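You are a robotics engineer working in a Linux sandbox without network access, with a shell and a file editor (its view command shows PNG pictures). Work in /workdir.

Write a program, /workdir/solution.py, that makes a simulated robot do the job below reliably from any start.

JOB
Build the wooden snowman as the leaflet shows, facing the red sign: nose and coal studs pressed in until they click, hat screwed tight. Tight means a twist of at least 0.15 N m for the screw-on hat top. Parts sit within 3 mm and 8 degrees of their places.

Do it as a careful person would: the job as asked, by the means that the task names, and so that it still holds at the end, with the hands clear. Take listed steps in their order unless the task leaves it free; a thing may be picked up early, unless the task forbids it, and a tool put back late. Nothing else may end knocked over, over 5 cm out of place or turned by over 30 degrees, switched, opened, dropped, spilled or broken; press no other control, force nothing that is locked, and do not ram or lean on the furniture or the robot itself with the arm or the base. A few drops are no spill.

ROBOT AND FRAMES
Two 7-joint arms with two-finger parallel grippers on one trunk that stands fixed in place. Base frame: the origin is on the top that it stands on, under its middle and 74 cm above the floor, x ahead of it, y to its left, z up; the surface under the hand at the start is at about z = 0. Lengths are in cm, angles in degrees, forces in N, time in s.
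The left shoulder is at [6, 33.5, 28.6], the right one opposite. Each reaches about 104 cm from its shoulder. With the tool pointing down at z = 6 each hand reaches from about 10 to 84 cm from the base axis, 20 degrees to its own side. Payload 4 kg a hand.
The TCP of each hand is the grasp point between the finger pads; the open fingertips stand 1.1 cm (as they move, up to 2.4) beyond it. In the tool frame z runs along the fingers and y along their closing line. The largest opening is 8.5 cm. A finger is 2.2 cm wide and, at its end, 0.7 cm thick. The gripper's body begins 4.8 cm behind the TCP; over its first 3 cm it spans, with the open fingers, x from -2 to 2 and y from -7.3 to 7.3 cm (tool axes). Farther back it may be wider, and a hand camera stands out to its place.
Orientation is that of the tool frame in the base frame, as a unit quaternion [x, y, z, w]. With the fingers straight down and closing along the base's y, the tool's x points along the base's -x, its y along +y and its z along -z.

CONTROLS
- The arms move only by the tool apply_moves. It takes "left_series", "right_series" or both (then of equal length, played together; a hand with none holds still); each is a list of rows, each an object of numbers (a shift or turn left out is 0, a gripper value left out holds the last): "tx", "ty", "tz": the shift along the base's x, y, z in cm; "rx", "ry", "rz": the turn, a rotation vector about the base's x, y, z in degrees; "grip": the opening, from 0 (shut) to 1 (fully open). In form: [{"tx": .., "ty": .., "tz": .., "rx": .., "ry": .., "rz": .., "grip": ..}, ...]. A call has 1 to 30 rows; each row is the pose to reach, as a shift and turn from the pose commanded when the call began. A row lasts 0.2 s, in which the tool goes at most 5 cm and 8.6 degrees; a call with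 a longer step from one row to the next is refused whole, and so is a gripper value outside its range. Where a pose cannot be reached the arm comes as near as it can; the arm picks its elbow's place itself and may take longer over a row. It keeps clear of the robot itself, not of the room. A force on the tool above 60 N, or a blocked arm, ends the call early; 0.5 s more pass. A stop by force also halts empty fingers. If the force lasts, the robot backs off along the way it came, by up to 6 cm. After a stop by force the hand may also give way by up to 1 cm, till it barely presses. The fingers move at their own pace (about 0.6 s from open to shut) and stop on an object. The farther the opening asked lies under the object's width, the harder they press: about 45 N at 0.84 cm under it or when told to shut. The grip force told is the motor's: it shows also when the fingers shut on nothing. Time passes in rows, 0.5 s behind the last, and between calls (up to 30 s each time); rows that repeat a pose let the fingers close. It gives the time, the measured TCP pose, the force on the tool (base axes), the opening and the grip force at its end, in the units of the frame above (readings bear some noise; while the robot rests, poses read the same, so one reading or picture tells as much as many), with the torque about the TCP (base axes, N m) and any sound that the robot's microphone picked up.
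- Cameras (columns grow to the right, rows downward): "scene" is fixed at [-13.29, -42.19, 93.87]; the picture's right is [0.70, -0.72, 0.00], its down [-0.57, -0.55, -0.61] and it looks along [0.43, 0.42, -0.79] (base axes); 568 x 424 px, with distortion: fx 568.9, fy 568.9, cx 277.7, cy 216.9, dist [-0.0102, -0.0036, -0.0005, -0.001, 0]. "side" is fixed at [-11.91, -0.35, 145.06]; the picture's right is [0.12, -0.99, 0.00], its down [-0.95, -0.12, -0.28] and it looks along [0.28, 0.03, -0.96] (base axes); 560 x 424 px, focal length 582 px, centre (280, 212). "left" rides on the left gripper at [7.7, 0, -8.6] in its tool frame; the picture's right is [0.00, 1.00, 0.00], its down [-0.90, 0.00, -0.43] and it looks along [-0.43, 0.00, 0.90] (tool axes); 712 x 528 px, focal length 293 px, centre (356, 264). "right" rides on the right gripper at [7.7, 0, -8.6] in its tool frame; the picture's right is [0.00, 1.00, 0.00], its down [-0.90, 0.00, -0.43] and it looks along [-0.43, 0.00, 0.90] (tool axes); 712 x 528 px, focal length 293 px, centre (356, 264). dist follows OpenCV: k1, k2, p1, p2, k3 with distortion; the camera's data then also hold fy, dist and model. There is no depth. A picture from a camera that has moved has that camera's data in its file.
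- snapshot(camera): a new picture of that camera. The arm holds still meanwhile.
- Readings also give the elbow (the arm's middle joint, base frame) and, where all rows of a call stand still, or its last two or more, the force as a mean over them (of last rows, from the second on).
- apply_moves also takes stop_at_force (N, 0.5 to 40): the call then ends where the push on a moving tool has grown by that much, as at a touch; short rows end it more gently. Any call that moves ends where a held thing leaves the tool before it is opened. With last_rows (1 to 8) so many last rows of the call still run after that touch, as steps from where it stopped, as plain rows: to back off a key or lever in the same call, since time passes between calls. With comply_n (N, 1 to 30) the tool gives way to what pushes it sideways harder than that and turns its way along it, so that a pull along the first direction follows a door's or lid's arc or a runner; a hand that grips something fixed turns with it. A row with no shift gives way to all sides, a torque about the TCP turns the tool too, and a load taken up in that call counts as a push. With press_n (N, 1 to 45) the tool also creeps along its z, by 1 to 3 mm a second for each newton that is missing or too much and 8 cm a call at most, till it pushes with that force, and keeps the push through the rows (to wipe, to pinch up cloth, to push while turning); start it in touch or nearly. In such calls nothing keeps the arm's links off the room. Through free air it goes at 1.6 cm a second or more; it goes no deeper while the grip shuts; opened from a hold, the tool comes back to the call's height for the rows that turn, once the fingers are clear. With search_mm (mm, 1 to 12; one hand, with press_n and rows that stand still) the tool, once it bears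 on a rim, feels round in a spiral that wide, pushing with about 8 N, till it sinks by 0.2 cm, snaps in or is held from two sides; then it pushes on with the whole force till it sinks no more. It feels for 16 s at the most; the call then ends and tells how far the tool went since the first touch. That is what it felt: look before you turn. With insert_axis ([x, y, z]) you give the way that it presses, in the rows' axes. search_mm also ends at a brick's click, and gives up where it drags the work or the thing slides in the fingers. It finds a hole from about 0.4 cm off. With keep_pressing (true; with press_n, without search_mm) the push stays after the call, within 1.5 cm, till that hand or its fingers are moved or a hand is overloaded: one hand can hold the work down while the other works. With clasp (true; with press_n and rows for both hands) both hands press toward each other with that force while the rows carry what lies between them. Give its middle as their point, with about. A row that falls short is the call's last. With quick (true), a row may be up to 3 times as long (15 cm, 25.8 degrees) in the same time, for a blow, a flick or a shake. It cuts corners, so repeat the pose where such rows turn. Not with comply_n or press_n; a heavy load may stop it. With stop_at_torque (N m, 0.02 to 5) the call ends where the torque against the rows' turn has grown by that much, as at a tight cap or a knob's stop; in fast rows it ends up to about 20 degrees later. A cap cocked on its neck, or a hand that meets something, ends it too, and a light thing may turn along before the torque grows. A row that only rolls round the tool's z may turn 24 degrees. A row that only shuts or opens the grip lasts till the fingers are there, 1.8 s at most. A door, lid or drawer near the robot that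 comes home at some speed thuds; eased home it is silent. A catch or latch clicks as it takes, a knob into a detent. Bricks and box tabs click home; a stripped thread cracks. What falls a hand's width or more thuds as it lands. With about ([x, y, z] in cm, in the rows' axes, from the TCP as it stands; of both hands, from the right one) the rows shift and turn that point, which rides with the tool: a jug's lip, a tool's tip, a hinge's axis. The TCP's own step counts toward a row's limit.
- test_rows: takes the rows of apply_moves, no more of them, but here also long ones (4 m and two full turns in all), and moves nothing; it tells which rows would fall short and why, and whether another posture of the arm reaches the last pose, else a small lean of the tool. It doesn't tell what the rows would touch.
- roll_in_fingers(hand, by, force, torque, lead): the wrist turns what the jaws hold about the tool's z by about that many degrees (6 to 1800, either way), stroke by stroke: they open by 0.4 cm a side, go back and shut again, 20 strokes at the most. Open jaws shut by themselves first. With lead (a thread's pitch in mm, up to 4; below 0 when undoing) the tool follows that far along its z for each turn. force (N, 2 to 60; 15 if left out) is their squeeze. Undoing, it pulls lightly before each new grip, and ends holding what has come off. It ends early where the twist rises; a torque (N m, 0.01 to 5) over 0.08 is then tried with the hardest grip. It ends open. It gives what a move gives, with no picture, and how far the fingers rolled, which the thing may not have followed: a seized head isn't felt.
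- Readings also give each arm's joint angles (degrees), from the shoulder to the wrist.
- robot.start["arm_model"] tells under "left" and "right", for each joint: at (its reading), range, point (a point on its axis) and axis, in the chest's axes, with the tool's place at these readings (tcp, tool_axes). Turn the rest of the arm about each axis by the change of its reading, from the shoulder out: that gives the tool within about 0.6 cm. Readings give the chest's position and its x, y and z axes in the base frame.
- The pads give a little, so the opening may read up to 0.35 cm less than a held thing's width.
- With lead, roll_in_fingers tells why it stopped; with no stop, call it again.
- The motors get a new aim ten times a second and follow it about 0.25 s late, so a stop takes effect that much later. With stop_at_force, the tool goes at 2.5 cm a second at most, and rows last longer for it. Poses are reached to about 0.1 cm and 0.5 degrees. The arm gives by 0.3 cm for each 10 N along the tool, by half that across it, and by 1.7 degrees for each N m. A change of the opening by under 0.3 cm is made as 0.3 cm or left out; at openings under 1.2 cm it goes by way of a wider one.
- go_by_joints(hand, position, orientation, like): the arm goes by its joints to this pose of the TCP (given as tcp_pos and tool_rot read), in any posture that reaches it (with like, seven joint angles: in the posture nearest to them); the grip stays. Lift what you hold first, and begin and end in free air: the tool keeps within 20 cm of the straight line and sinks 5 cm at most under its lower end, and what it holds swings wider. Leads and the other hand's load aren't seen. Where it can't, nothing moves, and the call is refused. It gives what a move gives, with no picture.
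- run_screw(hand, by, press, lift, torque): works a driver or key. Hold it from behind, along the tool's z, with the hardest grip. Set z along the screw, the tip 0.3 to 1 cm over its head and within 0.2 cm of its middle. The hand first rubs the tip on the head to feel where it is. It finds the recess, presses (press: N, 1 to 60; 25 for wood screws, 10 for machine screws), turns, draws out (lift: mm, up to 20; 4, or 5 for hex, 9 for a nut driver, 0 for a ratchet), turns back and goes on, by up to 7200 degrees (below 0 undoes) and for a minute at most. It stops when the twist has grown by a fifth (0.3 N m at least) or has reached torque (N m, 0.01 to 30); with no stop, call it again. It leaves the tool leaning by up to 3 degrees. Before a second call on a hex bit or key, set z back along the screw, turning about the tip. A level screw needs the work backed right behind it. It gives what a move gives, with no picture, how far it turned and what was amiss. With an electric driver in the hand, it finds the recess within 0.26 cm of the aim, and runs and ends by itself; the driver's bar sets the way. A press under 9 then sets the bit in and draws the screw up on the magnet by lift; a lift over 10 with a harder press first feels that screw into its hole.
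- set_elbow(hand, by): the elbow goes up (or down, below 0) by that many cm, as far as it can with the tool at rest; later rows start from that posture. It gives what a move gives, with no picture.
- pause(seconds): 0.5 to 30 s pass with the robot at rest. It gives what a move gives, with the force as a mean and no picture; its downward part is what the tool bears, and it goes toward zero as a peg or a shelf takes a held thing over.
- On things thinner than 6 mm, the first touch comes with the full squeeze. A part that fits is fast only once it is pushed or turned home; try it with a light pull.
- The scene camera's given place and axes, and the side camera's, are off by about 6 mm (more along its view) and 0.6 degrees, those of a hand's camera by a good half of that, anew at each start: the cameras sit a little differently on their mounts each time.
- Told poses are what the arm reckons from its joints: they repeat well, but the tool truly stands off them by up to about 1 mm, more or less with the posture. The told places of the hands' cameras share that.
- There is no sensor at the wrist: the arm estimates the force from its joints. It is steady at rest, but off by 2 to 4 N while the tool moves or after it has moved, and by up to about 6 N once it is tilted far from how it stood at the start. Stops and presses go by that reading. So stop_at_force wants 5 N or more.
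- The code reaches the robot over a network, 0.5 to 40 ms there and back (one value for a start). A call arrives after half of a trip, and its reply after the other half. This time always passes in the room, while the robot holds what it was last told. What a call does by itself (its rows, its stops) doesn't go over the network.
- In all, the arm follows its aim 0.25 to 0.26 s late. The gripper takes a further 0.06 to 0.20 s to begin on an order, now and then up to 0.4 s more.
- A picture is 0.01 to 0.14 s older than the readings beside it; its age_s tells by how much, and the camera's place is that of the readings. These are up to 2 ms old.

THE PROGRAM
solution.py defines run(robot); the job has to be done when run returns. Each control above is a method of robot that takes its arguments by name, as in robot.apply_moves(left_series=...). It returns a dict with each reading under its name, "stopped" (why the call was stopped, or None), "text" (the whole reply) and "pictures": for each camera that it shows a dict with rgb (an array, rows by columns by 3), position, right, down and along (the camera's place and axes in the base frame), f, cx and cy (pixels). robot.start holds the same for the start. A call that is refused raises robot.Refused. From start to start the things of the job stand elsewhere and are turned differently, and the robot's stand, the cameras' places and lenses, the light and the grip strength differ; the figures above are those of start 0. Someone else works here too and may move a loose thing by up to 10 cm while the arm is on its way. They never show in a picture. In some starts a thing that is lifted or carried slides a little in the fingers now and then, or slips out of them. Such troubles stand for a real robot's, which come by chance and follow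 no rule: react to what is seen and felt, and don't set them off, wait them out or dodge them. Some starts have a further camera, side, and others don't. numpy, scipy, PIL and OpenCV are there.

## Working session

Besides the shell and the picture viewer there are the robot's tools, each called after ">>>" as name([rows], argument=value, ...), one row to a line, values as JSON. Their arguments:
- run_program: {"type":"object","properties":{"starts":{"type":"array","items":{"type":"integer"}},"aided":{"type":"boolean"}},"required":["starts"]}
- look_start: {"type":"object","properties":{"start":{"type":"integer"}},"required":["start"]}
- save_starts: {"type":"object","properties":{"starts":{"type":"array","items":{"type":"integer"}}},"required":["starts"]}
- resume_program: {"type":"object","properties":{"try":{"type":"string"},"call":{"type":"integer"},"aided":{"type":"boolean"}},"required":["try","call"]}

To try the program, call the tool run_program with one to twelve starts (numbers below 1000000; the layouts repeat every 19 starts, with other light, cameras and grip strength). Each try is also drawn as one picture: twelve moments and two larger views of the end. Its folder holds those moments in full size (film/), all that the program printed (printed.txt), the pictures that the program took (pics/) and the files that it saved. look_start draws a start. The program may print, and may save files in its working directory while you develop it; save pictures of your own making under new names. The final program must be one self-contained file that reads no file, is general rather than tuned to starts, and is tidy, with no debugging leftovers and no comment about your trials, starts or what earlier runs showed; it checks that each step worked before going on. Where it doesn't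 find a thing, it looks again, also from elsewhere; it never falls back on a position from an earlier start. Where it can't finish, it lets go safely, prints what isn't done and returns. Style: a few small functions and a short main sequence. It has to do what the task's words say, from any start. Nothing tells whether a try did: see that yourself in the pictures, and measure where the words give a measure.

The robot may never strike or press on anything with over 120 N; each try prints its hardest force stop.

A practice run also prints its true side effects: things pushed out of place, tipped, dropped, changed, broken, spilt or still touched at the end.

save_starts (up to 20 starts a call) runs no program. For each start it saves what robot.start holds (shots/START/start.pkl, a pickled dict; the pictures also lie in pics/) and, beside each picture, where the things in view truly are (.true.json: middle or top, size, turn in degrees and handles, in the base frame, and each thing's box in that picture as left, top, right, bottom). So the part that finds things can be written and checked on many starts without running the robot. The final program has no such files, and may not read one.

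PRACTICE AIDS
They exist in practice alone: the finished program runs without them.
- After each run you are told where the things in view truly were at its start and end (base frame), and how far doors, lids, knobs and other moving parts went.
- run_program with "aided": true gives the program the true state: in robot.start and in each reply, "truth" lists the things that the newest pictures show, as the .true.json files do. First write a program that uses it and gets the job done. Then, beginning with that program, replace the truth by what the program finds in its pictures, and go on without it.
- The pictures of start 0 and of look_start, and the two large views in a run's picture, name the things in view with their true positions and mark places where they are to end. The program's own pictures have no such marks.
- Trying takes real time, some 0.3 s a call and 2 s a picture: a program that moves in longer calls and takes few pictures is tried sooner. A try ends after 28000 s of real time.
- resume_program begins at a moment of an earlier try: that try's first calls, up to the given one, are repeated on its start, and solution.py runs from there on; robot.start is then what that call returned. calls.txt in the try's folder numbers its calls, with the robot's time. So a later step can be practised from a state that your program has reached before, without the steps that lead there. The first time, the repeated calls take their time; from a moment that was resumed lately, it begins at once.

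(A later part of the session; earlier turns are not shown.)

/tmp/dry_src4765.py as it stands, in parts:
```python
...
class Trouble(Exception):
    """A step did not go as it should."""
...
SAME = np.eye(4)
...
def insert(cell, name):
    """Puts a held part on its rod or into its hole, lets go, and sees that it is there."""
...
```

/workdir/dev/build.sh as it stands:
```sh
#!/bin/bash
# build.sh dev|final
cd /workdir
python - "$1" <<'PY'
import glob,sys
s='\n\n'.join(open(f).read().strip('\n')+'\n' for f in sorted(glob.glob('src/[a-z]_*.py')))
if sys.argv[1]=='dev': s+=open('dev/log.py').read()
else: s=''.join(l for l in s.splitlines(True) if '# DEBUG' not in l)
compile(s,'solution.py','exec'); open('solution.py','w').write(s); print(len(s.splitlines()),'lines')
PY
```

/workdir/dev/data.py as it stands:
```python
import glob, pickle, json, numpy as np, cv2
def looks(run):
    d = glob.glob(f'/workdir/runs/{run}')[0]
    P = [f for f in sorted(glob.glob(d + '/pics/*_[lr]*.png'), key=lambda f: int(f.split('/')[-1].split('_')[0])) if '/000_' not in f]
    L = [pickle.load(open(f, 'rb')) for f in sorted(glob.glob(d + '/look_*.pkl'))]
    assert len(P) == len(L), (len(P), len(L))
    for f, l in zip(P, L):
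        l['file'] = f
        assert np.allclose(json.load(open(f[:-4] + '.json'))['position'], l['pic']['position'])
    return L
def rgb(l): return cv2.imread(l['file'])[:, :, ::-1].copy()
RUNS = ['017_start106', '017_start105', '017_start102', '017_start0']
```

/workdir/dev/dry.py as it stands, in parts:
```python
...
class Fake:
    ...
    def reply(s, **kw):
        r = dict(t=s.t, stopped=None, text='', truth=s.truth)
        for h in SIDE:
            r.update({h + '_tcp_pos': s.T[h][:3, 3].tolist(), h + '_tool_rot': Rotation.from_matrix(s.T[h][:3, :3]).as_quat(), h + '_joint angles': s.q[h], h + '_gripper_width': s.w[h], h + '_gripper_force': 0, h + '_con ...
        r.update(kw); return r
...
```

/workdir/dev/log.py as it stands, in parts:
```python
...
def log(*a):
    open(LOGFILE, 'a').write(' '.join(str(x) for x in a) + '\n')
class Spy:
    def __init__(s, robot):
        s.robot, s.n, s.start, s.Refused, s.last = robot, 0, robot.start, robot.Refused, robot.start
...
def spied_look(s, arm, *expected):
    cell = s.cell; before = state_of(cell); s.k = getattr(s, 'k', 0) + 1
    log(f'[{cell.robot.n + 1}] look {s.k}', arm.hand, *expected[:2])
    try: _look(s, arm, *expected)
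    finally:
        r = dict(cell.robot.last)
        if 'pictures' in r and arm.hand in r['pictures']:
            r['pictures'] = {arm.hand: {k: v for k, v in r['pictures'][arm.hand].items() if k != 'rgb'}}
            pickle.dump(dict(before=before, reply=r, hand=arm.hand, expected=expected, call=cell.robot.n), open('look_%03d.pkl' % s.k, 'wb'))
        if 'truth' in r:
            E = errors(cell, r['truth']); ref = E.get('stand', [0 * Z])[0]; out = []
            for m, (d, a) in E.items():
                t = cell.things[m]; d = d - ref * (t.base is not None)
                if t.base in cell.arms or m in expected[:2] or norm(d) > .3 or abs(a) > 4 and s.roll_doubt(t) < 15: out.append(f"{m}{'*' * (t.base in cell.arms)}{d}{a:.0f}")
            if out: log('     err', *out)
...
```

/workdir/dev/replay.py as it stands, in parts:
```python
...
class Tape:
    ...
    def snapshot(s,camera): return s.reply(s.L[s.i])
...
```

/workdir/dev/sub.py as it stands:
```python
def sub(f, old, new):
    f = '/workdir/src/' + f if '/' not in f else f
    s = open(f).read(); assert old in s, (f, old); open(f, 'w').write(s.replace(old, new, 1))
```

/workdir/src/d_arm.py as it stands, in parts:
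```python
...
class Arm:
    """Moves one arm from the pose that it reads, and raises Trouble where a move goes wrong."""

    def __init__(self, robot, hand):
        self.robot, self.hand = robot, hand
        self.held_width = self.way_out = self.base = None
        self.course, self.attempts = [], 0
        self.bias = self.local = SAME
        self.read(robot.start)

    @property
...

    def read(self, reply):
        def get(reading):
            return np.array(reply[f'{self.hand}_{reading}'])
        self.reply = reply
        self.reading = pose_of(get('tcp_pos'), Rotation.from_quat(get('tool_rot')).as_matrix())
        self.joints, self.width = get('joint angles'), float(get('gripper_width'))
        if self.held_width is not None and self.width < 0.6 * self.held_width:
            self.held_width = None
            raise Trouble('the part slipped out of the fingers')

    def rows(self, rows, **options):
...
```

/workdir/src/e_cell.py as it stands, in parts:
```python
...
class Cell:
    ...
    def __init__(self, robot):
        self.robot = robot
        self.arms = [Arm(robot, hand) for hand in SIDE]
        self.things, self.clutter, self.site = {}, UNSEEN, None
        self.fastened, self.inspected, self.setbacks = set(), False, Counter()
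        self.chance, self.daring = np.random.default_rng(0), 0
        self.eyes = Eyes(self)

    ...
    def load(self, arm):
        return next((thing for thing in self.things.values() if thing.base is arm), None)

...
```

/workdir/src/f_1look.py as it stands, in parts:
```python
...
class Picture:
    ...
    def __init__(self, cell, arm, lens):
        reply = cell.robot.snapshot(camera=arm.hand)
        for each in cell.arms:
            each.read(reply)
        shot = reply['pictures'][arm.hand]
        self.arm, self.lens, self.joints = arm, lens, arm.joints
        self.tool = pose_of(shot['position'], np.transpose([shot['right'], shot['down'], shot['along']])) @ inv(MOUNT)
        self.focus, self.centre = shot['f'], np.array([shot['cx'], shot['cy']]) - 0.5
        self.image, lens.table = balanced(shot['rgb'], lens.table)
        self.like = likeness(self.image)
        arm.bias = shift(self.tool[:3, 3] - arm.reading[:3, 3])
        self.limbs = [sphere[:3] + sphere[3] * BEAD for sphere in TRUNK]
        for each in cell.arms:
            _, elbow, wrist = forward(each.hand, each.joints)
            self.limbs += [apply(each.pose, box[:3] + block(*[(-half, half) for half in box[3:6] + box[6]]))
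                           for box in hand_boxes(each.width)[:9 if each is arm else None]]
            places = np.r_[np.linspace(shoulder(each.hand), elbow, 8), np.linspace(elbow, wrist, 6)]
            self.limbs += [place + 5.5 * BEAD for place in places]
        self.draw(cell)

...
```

```bash
cd /workdir; cat dev/dry.py; cat dev/dryall.sh; cat dev/show.py; cat dev/replay.py | head -60
```

```text
import sys, json, glob, numpy as np, os
sys.path.insert(0, '/workdir/dev')
src = ''.join(open(f).read() + '\n' for f in sorted(glob.glob('/workdir/src/[a-z]_*.py'))) + open('/workdir/dev/log.py').read()
SRC = f'/tmp/dry_src{os.getpid()}.py'; open(SRC, 'w').write(src)
exec(compile(src, SRC, 'exec'))
def layout(s):
    T = {}
    for f in glob.glob(f'/workdir/shots/{s}/pics/*.true.json'):
        for t in json.load(open(f))['things']: T[(t['name'], tuple(t['centre']))] = t
    L = list(T.values()); names = [t['name'] for t in L]
    tw = [np.array(t['centre'][:2]) for t in L if t['name'] == 'twig arm']; br = [t for t in L if t['name'] == 'toy broom']
    if 'peg board' not in names:
        a = br[0]['yaw']; c = np.array(br[0]['centre'][:2]) - (turn(Z, a)[:2, :2] @ [8, 2.8])
        L.append(dict(name='peg board', centre=[*c, .9], yaw=a, tilt=0, foot_top_z=[0, 1.8]))
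    if 'snowman leaflet' not in names: L.append(dict(name='snowman leaflet', centre=[57, 12, 13.3], yaw=-90, tilt=0, foot_top_z=[0, 26.5]))
    for n, k in (('coal stud', 2), ('carrot nose', 1), ('screw-on hat top', 1), ('little fir tree', 1), ('top hat brim', 1)):
        for i in range(k - names.count(n)): L.append(dict(name=n, centre=[22 + 8 * i + (len(n) % 3) * 0, -30 - len(n) % 7, .65 if n[0] == 'c' else 1], yaw=30, tilt={'coal stud': 90, 'carrot nose': 104}.get(n, 0), foot_top_z=[0, 1]))
    return L
class Fake:
    class Refused(Exception): pass
    def __init__(s, lay):
        import pickle
        st = pickle.load(open(f'/workdir/shots/{lay}/start.pkl', 'rb')); s.t = 0
        s.T = {h: pose_of(np.array(st[h + '_tcp_pos']), Rotation.from_quat(st[h + '_tool_rot']).as_matrix()) for h in SIDE}
        s.q = {h: np.array(st[h + '_joint angles']) for h in SIDE}; s.w = {h: 8.5 for h in SIDE}
        s.truth = layout(lay); s.start = s.reply(); s.cell = None
    def reply(s, **kw):
        r = dict(t=s.t, stopped=None, text='', truth=s.truth)
        for h in SIDE:
            r.update({h + '_tcp_pos': s.T[h][:3, 3].tolist(), h + '_tool_rot': Rotation.from_matrix(s.T[h][:3, :3]).as_quat(), h + '_joint angles': s.q[h], h + '_gripper_width': s.w[h], h + '_gripper_force': 0, h + '_contact_force': [0, 0, 0], h + '_torque': [0, 0, 0]})
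        r.update(kw); return r
    def apply_moves(s, left_series=None, right_series=None, **kw):
        h = 'left' if left_series else 'right'; rows = left_series or right_series; r = rows[-1]; ex = {}
        d = np.array([r.get(k, 0) for k in ('tx', 'ty', 'tz')]); w = [r.get(k, 0) for k in ('rx', 'ry', 'rz')]
        s.t += .5 + max(.2 * len(rows), norm(d) / 2.5 if 'stop_at_force' in kw else 0)
        s.T[h] = pose_of(s.T[h][:3, 3] + d, Rotation.from_rotvec(w, degrees=True).as_matrix() @ s.T[h][:3, :3])
        q = nearest_posture(h, s.T[h], s.q[h])
        if q is None: log('UNREACHABLE')
        else: s.q[h] = q
        if 'grip' in r:
            s.w[h] = r['grip'] * 8.5; f = sys._getframe(); 
            while f and f.f_code.co_name not in ('take', 'click_in', 'straighten', 'reach', 'back_out'): f = f.f_back
            if f and 'hold' in f.f_locals and r['grip'] == 0: s.w[h] = f.f_locals['hold'].width
            if f and f.f_code.co_name == 'click_in': s.w[h] = f.f_locals['span']; ex = dict(heard='snap')
        return s.reply(**ex)
    def go_by_joints(s, hand, position, orientation, like):
        s.t += .9 + abs(s.q[hand] - like).max() / 50
        s.T[hand] = pose_of(np.array(position), Rotation.from_quat(orientation).as_matrix()); s.q[hand] = np.array(like); return s.reply()
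    def roll_in_fingers(s, hand, **kw): s.t += 60; s.w[hand] = 4.2; return s.reply(stopped='torque asked')
def dry_look(s, arm, *expected):
    s.cell.robot.robot.t += .2; log('snap '); s.doubt = s.doubt * 0 + np.diag(np.diag(s.doubt) * (np.diag(s.doubt) > 225))
def dry_find(s, count):
    for n, T, tr in true_poses(s.cell.robot.robot.truth):
        for m in ([n + '1', n + '2'] if n in ('stud', 'twig') else [n]):
            if m not in s.cell.things: s.put(m, None, T, False); break
def dry_orient(s, ball, count): s.reset(ball); return True
def clutter(cell, pictures): return np.array([[62, 50, 4, 6], [*apply(cell.things['leaflet'].pose, 18 * Y) + 1000 * X + 30 * Z, 1000]])
Eyes.look, Eyes.find, Eyes.orient = dry_look, dry_find, dry_orient
def hops(L):
    import re
    return max([float(m) for m in re.findall(r'LOADED (\S+)', L)] + [0])
_drive = drive
def drive(cell, arm, corners):
    t = time.process_time(); n = cell.robot.n; top = 0; hop = arm.hop
    def spy(p, q):
        nonlocal top; top = max(top, p[2, 3]); hop(p, q)
    arm.hop = spy
    try: _drive(cell, arm, corners)
    finally: del arm.hop
    if cell.load(arm): log('LOADED %.0f' % top, cell.load(arm).name, cell.robot.n - n, '%.1fs' % (time.process_time() - t))
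if __name__ == '__main__':
    for lay in map(int, sys.argv[1:]):
        LOGFILE = f'/tmp/dry_{lay}.txt'; open(LOGFILE, 'w'); t0 = time.time()
        f = Fake(lay); print('== layout', lay); MOST_STEPS = 60; MOST_SETBACKS = 4
        try: run(f)
        except Trouble as e: print('FATAL', e)
        L = open(LOGFILE).read()
        print('   sim %.0f cpu %.0f' % (f.t, time.time() - t0), 'aside', dict(Counter(l.split()[-1] for l in L.split('\n') if l.startswith('>> set_aside'))), 'unreach', L.count('UNREACH'), 'trees', L.count('tree search'), 'pics', L.count('snap '), 'high', [l.split()[2] + l.split()[1] for l in L.split('\n') if l.startswith('LOADED') and float(l.split()[1]) > 28])
cd /workdir/dev; (python dry.py 0 1 2 3 4 5 6 7 8 9 > /tmp/a.txt 2>&1 & python dry.py 10 11 12 13 14 15 16 17 18 > /tmp/b.txt 2>&1; wait); cat /tmp/a.txt /tmp/b.txt | uniq -c
from replay import *
show=list(map(int,sys.argv[3:])); ims=[]
def each(i,l,cell,pic,err):
    if any(t.base in cell.arms for t in cell.things.values()) and i>6:
        for n,t in cell.things.items():
            if t.base in cell.arms and n in err and n in SEATS and SEATS[n].base in err: print(i,n,err[n][0]-err[SEATS[n].base][0],'st',err.get('stand',[0])[0],end=' | ')
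    if i in show: b=(206,90,506,390); ims.append(np.vstack([overlay(cell,pic,2,b)[:,40:-40],classes(pic,1,(96,90,616,390))]))
replay(sys.argv[1],each,last=max(show)+1); print()
vis.save(sys.argv[2],np.hstack(ims))
import sys, time; sys.path.insert(0,'/workdir/dev')
from data import *; import vis
src=''.join(open(f).read()+'\n' for f in sorted(glob.glob('/workdir/src/[a-f]_*.py')))
open('/tmp/v_src.py','w').write(src); exec(compile(src,'/tmp/v_src.py','exec'))
exec(open('/workdir/dev/log.py').read().split('LOGFILE')[0])
log=print
MIDDLE = dict(stud=1, nose=1.8, twig=3.05, broom=4.4, tree=3.55, hat=1.2, brim=.55, scarf=.45, big=2.7, middle=2.25, head=1.85, stand=9.3, board=.9)
class Tape:
    def __init__(s,run): s.L=looks(run); s.i=0; s.start=s.reply(s.L[0])
    def reply(s,l):
        r={}; h=l['hand']; o='left' if h=='right' else 'right'
        for hand,T,q,w in((h,l['tool'],l['joints'],l['width']),(o,forward(o,l['other'][0])[0],*l['other'])):
            r.update({hand+'_tcp_pos':T[:3,3],hand+'_tool_rot':Rotation.from_matrix(T[:3,:3]).as_quat(),hand+'_joint angles':q,hand+'_gripper_width':w})
        r['pictures']={h:dict(l['pic'],rgb=rgb(l))}; return r
    def snapshot(s,camera): return s.reply(s.L[s.i])
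def overlay(cell,pic,zoom=2,box=None):
    im=cv2.resize((pic.image*pic.lens.table).clip(0,255).astype(np.uint8),None,fx=zoom,fy=zoom,interpolation=cv2.INTER_CUBIC)
    pic.draw(cell); patches,shown=pic.patches,pic.shown
    for k,p in enumerate(patches[1:],1):
        if p.thing is None: continue
        P,px,out=pic.rim(k)
        for q in px: cv2.circle(im,tuple((((q+.5)*zoom-.5)*16).round().astype(int).tolist()),12,(255,0,255),-1,cv2.LINE_AA,4)
    if box: im=im[box[1]*zoom:box[3]*zoom,box[0]*zoom:box[2]*zoom]
    return im
PAL=dict(table=(90,140,100),white=(255,255,255),black=(0,0,0),red=(255,0,0),orange=(255,128,0),wood=(220,180,120),brown=(110,60,20),straw=(255,255,0),fir=(0,255,0))
def classes(pic,zoom=2,box=None):
    im=sum(pic.like[k][...,None]*np.array(PAL[k]) for k in PAL)/(.01+sum(pic.like[k] for k in PAL))[...,None]
    im=cv2.resize(im.clip(0,255).astype(np.uint8),None,fx=zoom,fy=zoom,interpolation=cv2.INTER_NEAREST)
    if box: im=im[box[1]*zoom:box[3]*zoom,box[0]*zoom:box[2]*zoom]
    return im
def set_thing(cell,n,base,local): cell.eyes.put(n,base,local)
def replay(run,each=None,first=6,last=999):
    tape=Tape(run); cell=Cell(tape); e=cell.eyes; arms={a.hand:a for a in cell.arms}; prev={}
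    for i,l in enumerate(tape.L[:last]):
        tape.i=i; B=l['before'] or tape.L[first]['before']; arm=arms[l['hand']]
        for a in cell.arms: a.read(tape.reply(l))
        pic=Picture(cell,arm,e.lenses[arm])
        for n in list(cell.things):
            if n not in B: del cell.things[n]; prev.pop(n)
        for n in sorted(B,key=lambda n:['stand',*SEATS,'board','leaflet'].index(n)):
            b,pose=B[n]
            if n not in prev or prev[n][0]!=b or b is None and norm(prev[n][1][:3,3]-pose[:3,3])>1:
                base=arms.get(b) or cell.things.get(b)
                if b in arms: local=inv(l['tool'])@pose
                elif b: local=inv(B[b][1])@pose
                else: local=pose
                set_thing(cell,n,base,local)
            elif b in('stand','big','middle','head') and n in FASTENED and norm((inv(B[b][1])@pose)[:3,3]-(inv(pB[b][1])@prev[n][1])[:3,3])>.1: set_thing(cell,n,cell.things[b],inv(B[b][1])@pose)
            prev[n]=(b,pose)
        pB=B
        if 'stand' in cell.things and any(b=='stand' or b in arms for b,_ in B.values()):
            st=cell.things['stand']; e.loosen(st,st.pose,(.15,.15,0,0,0,2))
            if abs(heading((inv(st.pose)@B['stand'][1])[:,0]))>10: set_thing(cell,'stand',None,B['stand'][1])
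            for n in BALLS:
                if n in B and B[n][0]=='stand': e.loosen(cell.things[n],cell.things[n].pose,(0,0,0,0,0,2))
        for a in cell.arms:
            if cell.load(a): e.unsettle(cell.load(a))
        t0=time.time(); e.pictures.append(pic); e.pictures=e.pictures[-3:]; e.refine(pic)
        err={}
        for n,T,tr in true_poses(l['truth']):
```

```bash
cd /workdir; python - <<'E'
import sys; sys.path.insert(0,'dev')
from sub import sub
sub('d_arm.py','''    def __init__(self, robot, hand):
        self.robot, self.hand = robot, hand
        self.held_width = self.way_out = self.base = None
        self.course, self.attempts = [], 0
        self.bias = self.local = SAME
        self.read(robot.start)
''','''    def __init__(self, cell, hand):
        self.cell, self.robot, self.hand = cell, cell.robot, hand
        self.held_width = self.way_out = self.base = None
        self.course, self.attempts = [], 0
        self.bias = self.local = SAME
        self.note(self.robot.start)
''')
sub('d_arm.py','''    def read(self, reply):
        def get''','''    def note(self, reply):
        def get''')
sub('d_arm.py','''        if self.held_width is not None and self.width < 0.6 * self.held_width:
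            self.held_width = None
            raise Trouble('the part slipped out of the fingers')
''','''
    def read(self, reply):
        """Notes the readings of both arms, and whether a hand has lost its load."""
        for arm in self.cell.arms:
            arm.note(reply)
        for arm in self.cell.arms:
            if arm.held_width is not None and arm.width < 0.6 * arm.held_width:
                arm.held_width = None
                raise Trouble('the part slipped out of the fingers')
''')
sub('e_cell.py','Arm(robot, hand)','Arm(self, hand)')
sub('f_1look.py','''        reply = cell.robot.snapshot(camera=arm.hand)
        for each in cell.arms:
            each.read(reply)
        shot = reply['pictures'][arm.hand]
''','''        shot = cell.robot.snapshot(camera=arm.hand)['pictures'][arm.hand]
''')
sub('/workdir/dev/log.py','''        r = dict(cell.robot.last)
''','''        r = {**arm.reply, **cell.robot.last}
''')
E
dev/build.sh dev
```

```text
1839 lines
```

>>> run_program(starts=[9,13], aided=true)

```text
start 9: the program ran to its end; ended at 1738 s after 757 calls; force stops 0; side effects: none; picture: runs/019_start9/film.png
truly, at the start (base frame, cm): snowman stand middle [33.0, 7.2, 9.3], turned -174.0 degrees; big snowball middle [18.5, 11.8, 2.7], turned -85.0 degrees; middle snowball middle [20.2, 25.7, 2.3], turned -126.0 degrees; snowman head middle [36.9, 24.7, 1.9], turned -54.0 degrees; knitted scarf ring middle [44.5, 33.6, 0.5], turned -110.0 degrees; top hat brim middle [16.6, 4.2, 0.6], turned -78.0 degrees; twig arm middle [44.7, -9.8, 3.5], turned 0.0 degrees; twig arm middle [44.8, -14.8, 3.5], turned 0.0 degrees; little fir tree middle [30.4, -19.2, 3.6], turned -26.0 degrees; toy broom middle [44.8, -25.8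, 4.8], turned -90.0 degrees; screw-on hat top middle [16.0, -10.0, 1.2], turned 15.0 degrees; carrot nose middle [28.1, -5.5, 0.6], turned 95.0 degrees; coal stud middle [33.9, -32.3, 0.7], turned -142.0 degrees; coal stud middle [43.9, -4.3, 0.7], turned -58.0 degrees; snowman leaflet middle [61.1, 4.2, 13.3], turned -91.0 degrees; peg board middle [42.0, -17.8, 0.9], turned -90.0 degrees
truly, at the end (base frame, cm): snowman stand middle [33.3, 13.3, 9.3], turned -91.0 degrees; big snowball middle [33.4, 13.3, 4.5], turned -90.0 degrees; middle snowball middle [33.3, 13.4, 9.4], turned -92.0 degrees; snowman head middle [33.3, 13.4, 14.4], turned -45.0 degrees; knitted scarf ring middle [33.3, 13.4, 12.1], turned -92.0 degrees; top hat brim middle [33.3, 13.3, 16.8], turned -96.0 degrees; twig arm middle [44.7, -9.8, 3.5], turned 0.0 degrees; twig arm middle [44.8, -14.8, 3.5], turned 0.0 degrees; little fir tree middle [30.4, -19.2, 3.6], turned -26.0 degrees; toy broom middle [44.8, -25.8, 4.8], turned -90.0 degrees; screw-on hat top middle [33.3, 13.3, 18.6], turned -170.0 degrees; carrot nose middle [28.1, -5.5, 0.6], turned 95.0 degrees; coal stud middle [33.9, -32.3, 0.7], turned -142.0 degrees; coal stud middle [27.9, 14.5, 2.5], turned 67.0 degrees
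stud1: not where it should be: stud1
stud1: the stud is not in sight
stud1: the stud is not in sight
stud1: the stud is not in sight
stud1: the stud is not in sight
stud1: the stud is not in sight
stud1: the stud is not in sight
stud1: the stud is not in sight
stud1: the stud is not in sight
stud1: the stud is not in sight
not done: stud1, stud2, nose, broom, tree, twig1, twig2

start 13: the program ran to its end; ended at 942 s after 499 calls; force stops 0; side effects: none; picture: runs/019_start13/film.png
truly, at the start (base frame, cm): snowman stand middle [23.3, 14.0, 9.3], turned -89.0 degrees; big snowball middle [37.6, 17.7, 2.7], turned -91.0 degrees; middle snowball middle [20.7, 35.3, 2.3], turned -114.0 degrees; snowman head middle [39.2, 26.5, 1.9], turned -80.0 degrees; knitted scarf ring middle [11.7, 43.7, 0.5], turned 91.0 degrees; top hat brim middle [24.9, -2.3, 0.6], turned 18.0 degrees; twig arm middle [41.0, 1.1, 3.5], turned -4.0 degrees; twig arm middle [40.7, -3.9, 3.5], turned -4.0 degrees; little fir tree middle [22.3, -13.5, 3.6], turned 8.0 degrees; toy broom middle [39.9, -14.9, 4.8], turned -94.0 degrees; screw-on hat top middle [41.2, 7.9, 1.2], turned -15.0 degrees; carrot nose middle [28.4, -10.2, 0.6], turned 50.0 degrees; coal stud middle [45.2, 17.6, 0.7], turned 154.0 degrees; coal stud middle [18.5, -3.5, 0.7], turned 28.0 degrees; peg board middle [37.7, -6.7, 0.9], turned -94.0 degrees; snowman leaflet middle [59.1, 13.2, 13.3], turned -87.0 degrees
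truly, at the end (base frame, cm): snowman stand middle [32.7, 16.8, 9.3], turned -89.0 degrees; big snowball middle [32.7, 16.8, 4.5], turned -90.0 degrees; middle snowball middle [32.7, 16.8, 9.5], turned -90.0 degrees; snowman head middle [15.5, 5.7, 1.9], turned -95.0 degrees; knitted scarf ring middle [32.7, 16.8, 12.2], turned 109.0 degrees; top hat brim middle [24.9, -2.3, 0.6], turned 18.0 degrees; twig arm middle [41.0, 1.1, 3.5], turned -4.0 degrees; twig arm middle [40.7, -3.9, 3.5], turned -4.0 degrees; little fir tree middle [22.3, -13.5, 3.6], turned 8.0 degrees; toy broom middle [39.9, -14.9, 4.8], turned -94.0 degrees; screw-on hat top middle [41.2, 7.9, 1.2], turned -15.0 degrees; carrot nose middle [28.4, -10.2, 0.6], turned 50.0 degrees; coal stud middle [45.2, 17.6, 0.7], turned 154.0 degrees; coal stud middle [18.5, -3.5, 0.7], turned 28.0 degrees
middle: not where it should be: middle
middle: not where it should be: middle
middle: not where it should be: middle
middle: the middle did not go in
middle: the middle does not lie as it seemed to
head: not where it should be: stand
head: the left arm fell short
head: not where it should be: stand
stand: not where it should be: leaflet
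stand: not where it should be: big
stand: not where it should be: scarf
stand: not where it should be: leaflet
stand: the big cannot be gripped
stand: the big cannot be gripped
stand: the big cannot be gripped
stand: the big cannot be gripped
stand: the big cannot be gripped
stand: the big cannot be gripped
not done: stand, big, middle, scarf, head, brim, hat, stud1, stud2, nose, broom, tree, twig1, twig2
```

```bash
cd /workdir; grep -v '^\[[0-9]*\] [0-9]*s' runs/019_start9/log.txt | cut -c1-220 | head -330
```

```text
>> search stand
>> survey
   way to look there left -0.39 z [ 0.  0. -1.] x [-0.87 -0.5  -0.  ]
[5] look 1 left
   way to look there left -0.47 z [-0.18 -0.18 -0.97] x [-0.68 -0.68  0.26]
[8] look 2 left
   way to look there left -0.48 z [-0.07 -0.25 -0.97] x [-0.25 -0.93  0.26]
[11] look 3 left
   way to look there right -0.49 z [ 0.  0. -1.] x [-1.  0. -0.]
[18] look 4 right
   way to look there right -0.52 z [-0.13  0.22 -0.97] x [-0.48  0.84  0.26]
[21] look 5 right
   way to look there right -0.45 z [ 0.    0.26 -0.97] x [0.   0.97 0.26]
[24] look 6 right
   locate stand 11.7
   locate board 12.8
   locate leaflet 14.1
   locate big 7.4
   locate middle 7.4
   locate head 6.8
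   locate middle 7.3
   locate head 6.7
   locate head 6.7
   locate brim 5.5 2.2 0.3 0.1
   locate scarf 5.0 3.9
   locate hat 4.1 3.0
   locate tree 5.1 3.4 2.6
   locate broom 3.7 0.9
   locate twig1 4.2 -0.3
   locate twig2 3.6 -0.2
   locate nose 5.8 4.7 1.6
   locate stud1 4.4 3.3 2.0
   locate stud2 1.7 1.4 0.4
>> search stud2
>> survey
   way to look there right 0.96 z [ 0.  0. -1.] x [-0.71 -0.71 -0.  ]
[27] look 7 right
     err big[ 0.11 -0.13 -0.  ]-6 middle[ 0.09 -0.1  -0.05]31 head[ 0.01 -0.14 -0.05]-37
   way to look there right 0.84 z [-0.13 -0.22 -0.97] x [-0.48 -0.84  0.26]
[30] look 8 right
     err big[ 0.09 -0.12 -0.  ]-6 middle[ 0.08 -0.09 -0.05]31 head[ 0.   -0.13 -0.05]-37
   way to look there right 0.88 z [-0.07  0.25 -0.97] x [-0.25  0.93  0.26]
[35] look 9 right
     err big[ 0.09 -0.12 -0.  ]-6 middle[ 0.08 -0.1  -0.05]31 head[-0.   -0.16 -0.05]-37
   way to look there left 0.88 z [ 0.  0. -1.] x [-0.87 -0.5  -0.  ]
[42] look 10 left
     err big[ 0.1  -0.12 -0.  ]-6 middle[ 0.09 -0.11 -0.05]31 head[-0.01 -0.16 -0.05]-38
   way to look there left 0.87 z [-0.25 -0.07 -0.97] x [-0.93 -0.25  0.26]
[45] look 11 left
     err big[ 0.09 -0.12 -0.  ]-6 middle[ 0.08 -0.1  -0.05]32 head[-0.02 -0.15 -0.05]-39
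   way to look there left 0.89 z [-0.07 -0.25 -0.97] x [-0.25 -0.93  0.26]
[48] look 12 left
     err big[ 0.09 -0.12 -0.  ]-6 middle[ 0.08 -0.1  -0.05]32 head[-0.01 -0.15 -0.05]-39
   locate stud2 2.4 1.9 0.4
>> set_up stand
>> set_aside stand
   plan stand [33.   13.    0.05] ('left', 1.01, 'h', 16.5, 'tilt 0', 'cam', 'low') 0.6s
>> take stand
   way to the stand left 1.01 z [ 0.  0. -1.] x [-0.03 -1.   -0.  ]
[52] look 13 left stand
     see stand * 11867 0.98 0.00 232 0.79
     err stand[ 0.07 -0.08 -0.  ]-0 big[ 0.09 -0.12 -0.  ]-6 middle[ 0.09 -0.09 -0.05]32 head[-0.01 -0.14 -0.05]-39
>> put_down stand
   way to put the stand down left 0.99 z [-0. -0. -1.] x [ 0.99 -0.13 -0.  ]
   way to look there left 0.94 z [ 0.  0. -1.] x [-1.  0. -0.]
[65] look 14 left stand
     see stand * 14715 0.97 0.00 275 0.82
     err stand[-0.04 -0.08  0.01]0 big[ 0.09 -0.12 -0.  ]-7 middle[ 0.09 -0.1  -0.05]32 head[-0.01 -0.15 -0.05]-39
>> fetch big
   plan big [32.97 13.02  1.86] ('left', 0.88, 'h', 2.7, 'tilt 42', 'cam', 'low') 1.1s
>> take big
   way to the big left 0.88 z [-0.49 -0.46 -0.74] x [ 0.54  0.51 -0.67]
   tree search
[72] look 15 left big
     see big * 6509 0.80 0.14 72 0.50
     err big[ 0.08 -0.11 -0.  ]-7 middle[ 0.08 -0.1  -0.05]32 head[-0.03 -0.15 -0.05]-39
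>> insert big
   way to the place of the big left 0.92 z [-0.47 -0.48 -0.74] x [ 0.52  0.53 -0.67]
   way to look there right 0.84 z [-0.5   0.5  -0.71] x [ 0.5  -0.5  -0.71]
[88] look 16 right stand
     see stand * 10355 0.91 0.00 237 0.70
     err stand[-0.07 -0.06  0.01]0 big*[ 0.12  0.03 -0.11]-7 middle[ 0.08 -0.1  -0.05]32 head[-0.03 -0.15 -0.05]-39
[89] look 17 left
     err big*[ 0.04  0.03 -0.05]-7 middle[ 0.09 -0.1  -0.05]32 head[-0.02 -0.15 -0.05]-39
[91] look 18 right stand
     see stand * 10381 0.94 0.00 233 0.70
     err stand[-0.06 -0.07  0.01]0 big*[ 0.01 -0.04 -0.05]-8 middle[ 0.09 -0.1  -0.05]32 head[-0.02 -0.15 -0.05]-39
[92] look 19 left
     err big*[ 0.03 -0.   -0.05]-8 middle[ 0.09 -0.1  -0.05]32 head[-0.02 -0.15 -0.05]-39
[94] look 20 right
     err big*[ 0.05  0.   -0.08]-8 middle[ 0.09 -0.1  -0.05]32 head[-0.02 -0.16 -0.05]-39
[98] look 21 right
     err big*[ 0.04 -0.02 -0.06]-8 middle[ 0.09 -0.1  -0.05]32 head[-0.02 -0.16 -0.05]-39
   offset [-0.03  0.03  0.04] 0.3
[101] look 22 right big
     see big * 3057 0.94 0.00 63 0.97
     err big[-0.07  0.09 -0.03]-7 middle[ 0.09 -0.11 -0.05]32 head[-0.02 -0.17 -0.05]-39
>> face big
   way to look there right 0.69 z [ 0.71  0.   -0.71] x [-0.71  0.   -0.71]
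[111] look 23 right big
     see big * 5319 0.84 0.00 92 0.67
     err big[-0.05  0.08  0.02]-2 middle[ 0.08 -0.1  -0.05]32 head[-0.03 -0.15 -0.05]-39
   marks [0.42 0.   0.  ]
>> straighten big
   way to turn the big ball right 0.95 z [-0.    0.84 -0.54] x [-0.    0.54  0.84]
[119] look 24 right big
     see big * 6979 0.97 0.00 94 0.98
     err big[-0.03  0.08  0.04]-1 middle[ 0.08 -0.1  -0.05]32 head[-0.04 -0.15 -0.05]-39
>> face big
   way to look there right 0.67 z [ 0.71  0.   -0.71] x [-0.71  0.   -0.71]
[133] look 25 right big
     see big * 5330 0.84 0.00 92 0.70
     err big[-0.02 -0.03  0.07]-0 middle[ 0.08 -0.1  -0.05]32 head[-0.04 -0.15 -0.05]-39
   marks [0.48 0.   0.  ]
>> fetch middle
   plan middle [32.91 13.04  7.26] ('left', 0.89, 'h', 2.25, 'tilt 42', 'cam', 'low') 0.8s
>> take middle
   way to the middle left 0.89 z [-0.56 -0.37 -0.74] x [ 0.62  0.41 -0.67]
[145] look 26 left middle
     see middle * 4694 0.71 0.21 90 0.51
     see head  6620 0.66 0.24 42 0.26
     err middle[ 0.07 -0.09 -0.05]32 head[-0.05 -0.14 -0.05]-38
>> insert middle
   way to the place of the middle left 0.96 z [-0.53 -0.41 -0.74] x [ 0.59  0.45 -0.67]
   way to look there right 0.84 z [-0.48  0.84 -0.26] x [-0.13  0.22  0.97]
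[161] look 27 right stand
     see stand * 7358 0.92 0.00 208 0.75
     err stand[-0.08 -0.06  0.01]0 middle*[ 0.09 -0.05  0.  ]31 head[-0.07 -0.13 -0.05]-38
[162] look 28 left
     err middle*[-0.01  0.01 -0.07]32 head[-0.06 -0.15 -0.05]-38
[164] look 29 right stand
     see stand * 7351 0.90 0.00 208 0.75
     err stand[-0.06 -0.06  0.01]0 middle*[-0.06  0.03 -0.04]32 head[-0.06 -0.14 -0.05]-38
[165] look 30 left
     err middle*[-0.02  0.09 -0.01]31 head[-0.06 -0.15 -0.05]-38
[167] look 31 right
     err middle*[0.02 0.09 0.03]31 head[-0.06 -0.14 -0.05]-38
[172] look 32 right
     err middle*[0.02 0.13 0.03]31 head[-0.06 -0.15 -0.05]-38
   offset [-0.02 -0.02  0.08] 0.3
[175] look 33 right middle
     see middle * 1654 0.97 0.01 41 0.76
     err middle[-0.    0.1  -0.04]29 head[-0.07 -0.15 -0.05]-38
>> face big
   way to look there right 0.68 z [ 0.71  0.   -0.71] x [-0.71  0.   -0.71]
[185] look 34 right big
     see big * 4854 0.80 0.01 79 0.62
     err big[ 0.01 -0.03  0.06]-0 middle[ 0.    0.1  -0.05]29 head[-0.07 -0.14 -0.05]-38
   marks [0.5 0.  0. ]
>> face middle
   way to look there right 0.76 z [ 0.71  0.   -0.71] x [-0.71  0.   -0.71]
[188] look 35 right middle
     see middle * 3877 0.95 0.01 42 0.69
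     err middle[ 0.    0.09 -0.05]29 head[-0.06 -0.14 -0.05]-38
   marks [0.33 0.   0.   0.37 0.  ]
>> straighten middle
   way to turn the middle ball right 0.95 z [-0.18  0.65 -0.74] x [ 0.2  -0.72 -0.67]
[195] look 36 right middle
     see middle * 5248 0.94 0.02 74 0.99
     err middle[ 0.02  0.07 -0.03]1 head[-0.07 -0.15 -0.05]-38
>> face big
   way to look there right 0.69 z [ 0.71  0.   -0.71] x [-0.71  0.   -0.71]
[209] look 37 right big
     see big * 4890 0.80 0.01 79 0.62
     err big[ 0.01 -0.03  0.07]-0 head[-0.07 -0.15 -0.05]-38
   marks [0.5 0.  0. ]
>> fetch scarf
   plan scarf [32.87 13.04 11.76] ('right', 0.63, 'h', 0.45, 'tilt 35', 'cam', 'high') 2.2s
>> take scarf
   way to the scarf right 0.63 z [-0.22  0.53 -0.82] x [-0.31  0.76  0.57]
[215] look 38 right scarf
     see scarf * 2156 0.84 0.02 53 0.85
     err head[-0.07 -0.12 -0.05]-37 scarf[-0.08 -0.2  -0.05]0
>> insert scarf
   way to the place of the scarf right 0.95 z [-0.41  0.4  -0.82] x [-0.58  0.58  0.58]
   way to look there left 0.79 z [-0.48 -0.84 -0.26] x [-0.13 -0.22  0.97]
[228] look 39 left stand
     see stand * 7497 0.96 0.00 173 0.79
     err stand[-0.1  -0.04  0.01]0 head[-0.06 -0.12 -0.05]-38 scarf*[ 0.18 -0.06 -0.1 ]0
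[229] look 40 right
     err head[-0.06 -0.12 -0.05]-38 scarf*[ 0.16 -0.01 -0.13]0
[231] look 41 left stand
     see stand * 7500 0.96 0.00 175 0.79
     err stand[-0.08 -0.04  0.01]0 head[-0.06 -0.12 -0.05]-38 scarf*[ 0.09 -0.01 -0.15]0
[232] look 42 right
     err head[-0.06 -0.12 -0.05]-38 scarf*[ 0.09  0.01 -0.15]0
[234] look 43 left
     err head[-0.06 -0.12 -0.05]-38 scarf*[ 0.1   0.07 -0.15]0
[240] look 44 left
     err head[-0.06 -0.12 -0.05]-38 scarf*[ 0.09 -0.02 -0.14]0
   offset [0.   0.02 0.01] 0.1
[243] look 45 left scarf
     see scarf * 740 0.87 0.00 30 1.00
     err head[-0.06 -0.12 -0.05]-39 scarf[ 0.09  0.   -0.05]0
>> face big
   way to look there right 0.71 z [ 0.71  0.   -0.71] x [-0.71  0.   -0.71]
[250] look 46 right big
     see big * 4921 0.81 0.01 79 0.63
     err big[ 0.01 -0.03  0.08]-0 head[-0.06 -0.12 -0.05]-39
   marks [0.51 0.   0.  ]
>> fetch head
   plan head [32.93 13.07 12.66] ('left', 0.88, 'h', 1.85, 'tilt 0', 'cam', 'low') 0.7s
>> take head
   way to the head left 0.88 z [-0.  0. -1.] x [ 0.46 -0.89 -0.  ]
[261] look 47 left head
     see head * 3078 0.95 0.01 81 0.95
     err head[-0.06 -0.12 -0.05]-39
>> insert head
   way to the place of the head left 0.96 z [ 0. -0. -1.] x [ 0.5  -0.86  0.  ]
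   way to look there right -0.41 z [ 0.5   0.5  -0.71] x [-0.5  -0.5  -0.71]
[281] look 48 right stand
     see stand * 7158 0.97 0.00 132 0.83
     err stand[-0.07 -0.02  0.01]0 head*[ 0.05 -0.04 -0.07]-38
[282] look 49 left
     err head*[ 0.06  0.03 -0.12]-38
[284] look 50 right stand
     see stand * 7098 0.97 0.00 124 0.82
     err stand[-0.06 -0.03  0.01]0 head*[-0.02 -0.02 -0.13]-38
[285] look 51 left
     err head*[ 0.08 -0.02 -0.02]-37
[287] look 52 right
     err head*[ 0.08 -0.05 -0.03]-38
[292] look 53 right
     err head*[ 0.04 -0.03 -0.02]-36
   offset [-0.04  0.04  0.13] 0.2
[295] look 54 right head
     see head * 1793 0.92 0.03 56 0.91
     err head[ 0.    0.01 -0.03]-48
>> face big
   way to look there right 0.69 z [ 0.71  0.   -0.71] x [-0.71  0.   -0.71]
[302] look 55 right big
     see big * 4896 0.81 0.01 79 0.62
     err big[ 0.08 -0.05  0.08]-1 head[ 0.01  0.01 -0.03]-48
   marks [0.49 0.   0.  ]
>> straighten head
   way to turn the head ball left 0.91 z [ 0. -0. -1.] x [ 0.71 -0.71  0.  ]
[318] look 56 left head
     see head * 3488 0.95 0.01 60 0.98
     err head[ 0.01  0.02 -0.03]-48
>> face big
   way to look there right 0.59 z [ 0.71  0.   -0.71] x [-0.71  0.   -0.71]
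[339] look 57 right big
     see big * 4896 0.81 0.01 79 0.65
     err big[ 0.09 -0.04  0.09]-1 head[ 0.01  0.01 -0.05]-47
   marks [0.49 0.   0.  ]
>> fetch brim
   plan brim [32.88 13.07 16.36] ('right', 0.77, 'h', 0.85, 'tilt 20', 'cam', 'high') 0.9s
>> take brim
   way to the brim right 0.77 z [-0.21  0.27 -0.94] x [-0.57  0.75  0.34]
[346] look 58 right brim
     see brim * 3108 0.74 0.03 102 1.00
     err head[ 0.01  0.01 -0.05]-47 brim[-0.01 -0.06 -0.05]0
>> insert brim
   way to the place of the brim right 0.9 z [-0.13  0.32 -0.94] x [-0.36  0.86  0.35]
   way to look there left 0.5 z [-0.5  -0.5  -0.71] x [ 0.5   0.5  -0.71]
[360] look 59 left stand
     see stand * 7790 0.98 0.00 112 0.83
     err stand[-0.1  -0.04  0.01]0 head[ 0.02  0.01 -0.05]-47 brim*[0.1  0.05 0.09]0
[361] look 60 right
     err head[ 0.02  0.01 -0.05]-47 brim*[0.04 0.08 0.09]0
[363] look 61 left stand
     see stand * 7841 0.98 0.00 106 0.86
     err stand[-0.1  -0.04  0.01]0 head[ 0.02  0.   -0.05]-47 brim*[0.1  0.11 0.05]0
[364] look 62 right
     err head[ 0.02  0.   -0.05]-47 brim*[0.11 0.1  0.06]0
[366] look 63 left
     err head[ 0.02 -0.   -0.05]-47 brim*[0.15 0.04 0.06]0
[370] look 64 left
     err head[ 0.02 -0.   -0.05]-47 brim*[0.12 0.   0.07]-0
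   offset [-0.04  0.    0.12] 0.6
[373] look 65 left brim
     see brim * 1604 0.87 0.04 65 0.97
     err head[ 0.02 -0.    0.05]-47 brim[-0.01 -0.    0.06]0
>> face big
   way to look there right 0.71 z [ 0.71  0.   -0.71] x [-0.71  0.   -0.71]
   tree search
[379] look 66 right big
     see big * 4887 0.82 0.00 79 0.63
     err big[ 0.11 -0.02  0.07]-0 head[ 0.02 -0.    0.05]-47
   marks [0.5 0.  0. ]
>> fetch hat
   plan hat [32.89 13.07 18.16] ('left', 0.73, 'h', 1.6, 'tilt 0', 'cam', 'low') 0.6s
>> take hat
   way to the hat left 0.73 z [-0.  0. -1.] x [ 0.87 -0.5  -0.  ]
[395] look 67 left hat
     see hat * 1804 0.70 0.09 49 1.00
     err head[ 0.02 -0.    0.05]-47 hat[0.04 0.02 0.  ]0
>> insert hat
   way to the place of the hat left 0.99 z [ 0. -0. -1.] x [-0.39  0.92 -0.  ]
   way to look there right 0.15 z [ 0.35  0.61 -0.71] x [-0.35 -0.61 -0.71]
[412] look 68 right stand
     see stand * 7114 0.97 0.00 104 0.95
     err stand[-0.09 -0.04  0.01]0 head[ 0.03 -0.01  0.06]-47 hat*[ 0.01  0.04 -0.03]1
[413] look 69 left
     err head[ 0.03 -0.01  0.06]-47 hat*[ 0.01  0.09 -0.02]0
[415] look 70 right stand
     see stand * 7091 0.97 0.00 101 0.91
     err stand[-0.08 -0.04  0.01]0 head[ 0.03 -0.01  0.06]-47 hat*[ 0.09  0.04 -0.1 ]0
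[416] look 71 left
     err head[ 0.03 -0.01  0.06]-47 hat*[ 0.07  0.05 -0.17]0
[418] look 72 right
     err head[ 0.03 -0.01  0.05]-47 hat*[ 0.03  0.05 -0.11]0
[423] look 73 right
     err head[ 0.03 -0.02  0.05]-48 hat*[ 0.06  0.06 -0.07]0
   offset [0.02 0.04 0.93] 0.0
>> hold_stand
   way to hold the stand right 0.8 z [-0.37  0.64 -0.67] x [-0.34  0.58  0.74]
>> screw_tight hat
   way to the hat left 1.01 z [ 0. -0. -1.] x [ 0.17 -0.99  0.  ]
>> hold_stand
   way to hold the stand right 0.74 z [-0.37  0.64 -0.67] x [-0.34  0.58  0.74]
[448] look 74 left hat
     see hat * 2386 0.75 0.05 42 1.00
     err head[ 0.03 -0.02  0.05]-49 hat[-0.    0.01 -0.04]0
   way to look there left 0.6 z [ 0.71  0.   -0.71] x [-0.71  0.   -0.71]
[463] look 75 left hat
     see hat * 1722 0.80 0.01 41 1.00
     err head[ 0.03 -0.02  0.06]-48 hat[-0.01  0.   -0.05]0
>> fetch stud1
   plan stud1 [30.91 13.08  4.58] ('left', 0.51, 'h', 2.3, 'tilt 90', 'cam', 'high') 0.3s
>> take stud1
   way to the stud left 0.51 z [-0.02  0.02 -1.  ] x [-0.53  0.85  0.03]
[467] look 76 left stud1
     see stud1 * 492 0.73 0.17 32 0.91
     err head[ 0.03 -0.02  0.06]-48 stud1[-0.08  0.02  0.  ]-2
>> insert stud1
>> put_down stud1
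   way to put the stud down left 0.83 z [-0.01  0.   -1.  ] x [ 0.83  0.56 -0.  ]
   way to look there left 0.81 z [ 0. -0. -1.] x [-0.97  0.26 -0.  ]
[486] look 77 left stud1
```

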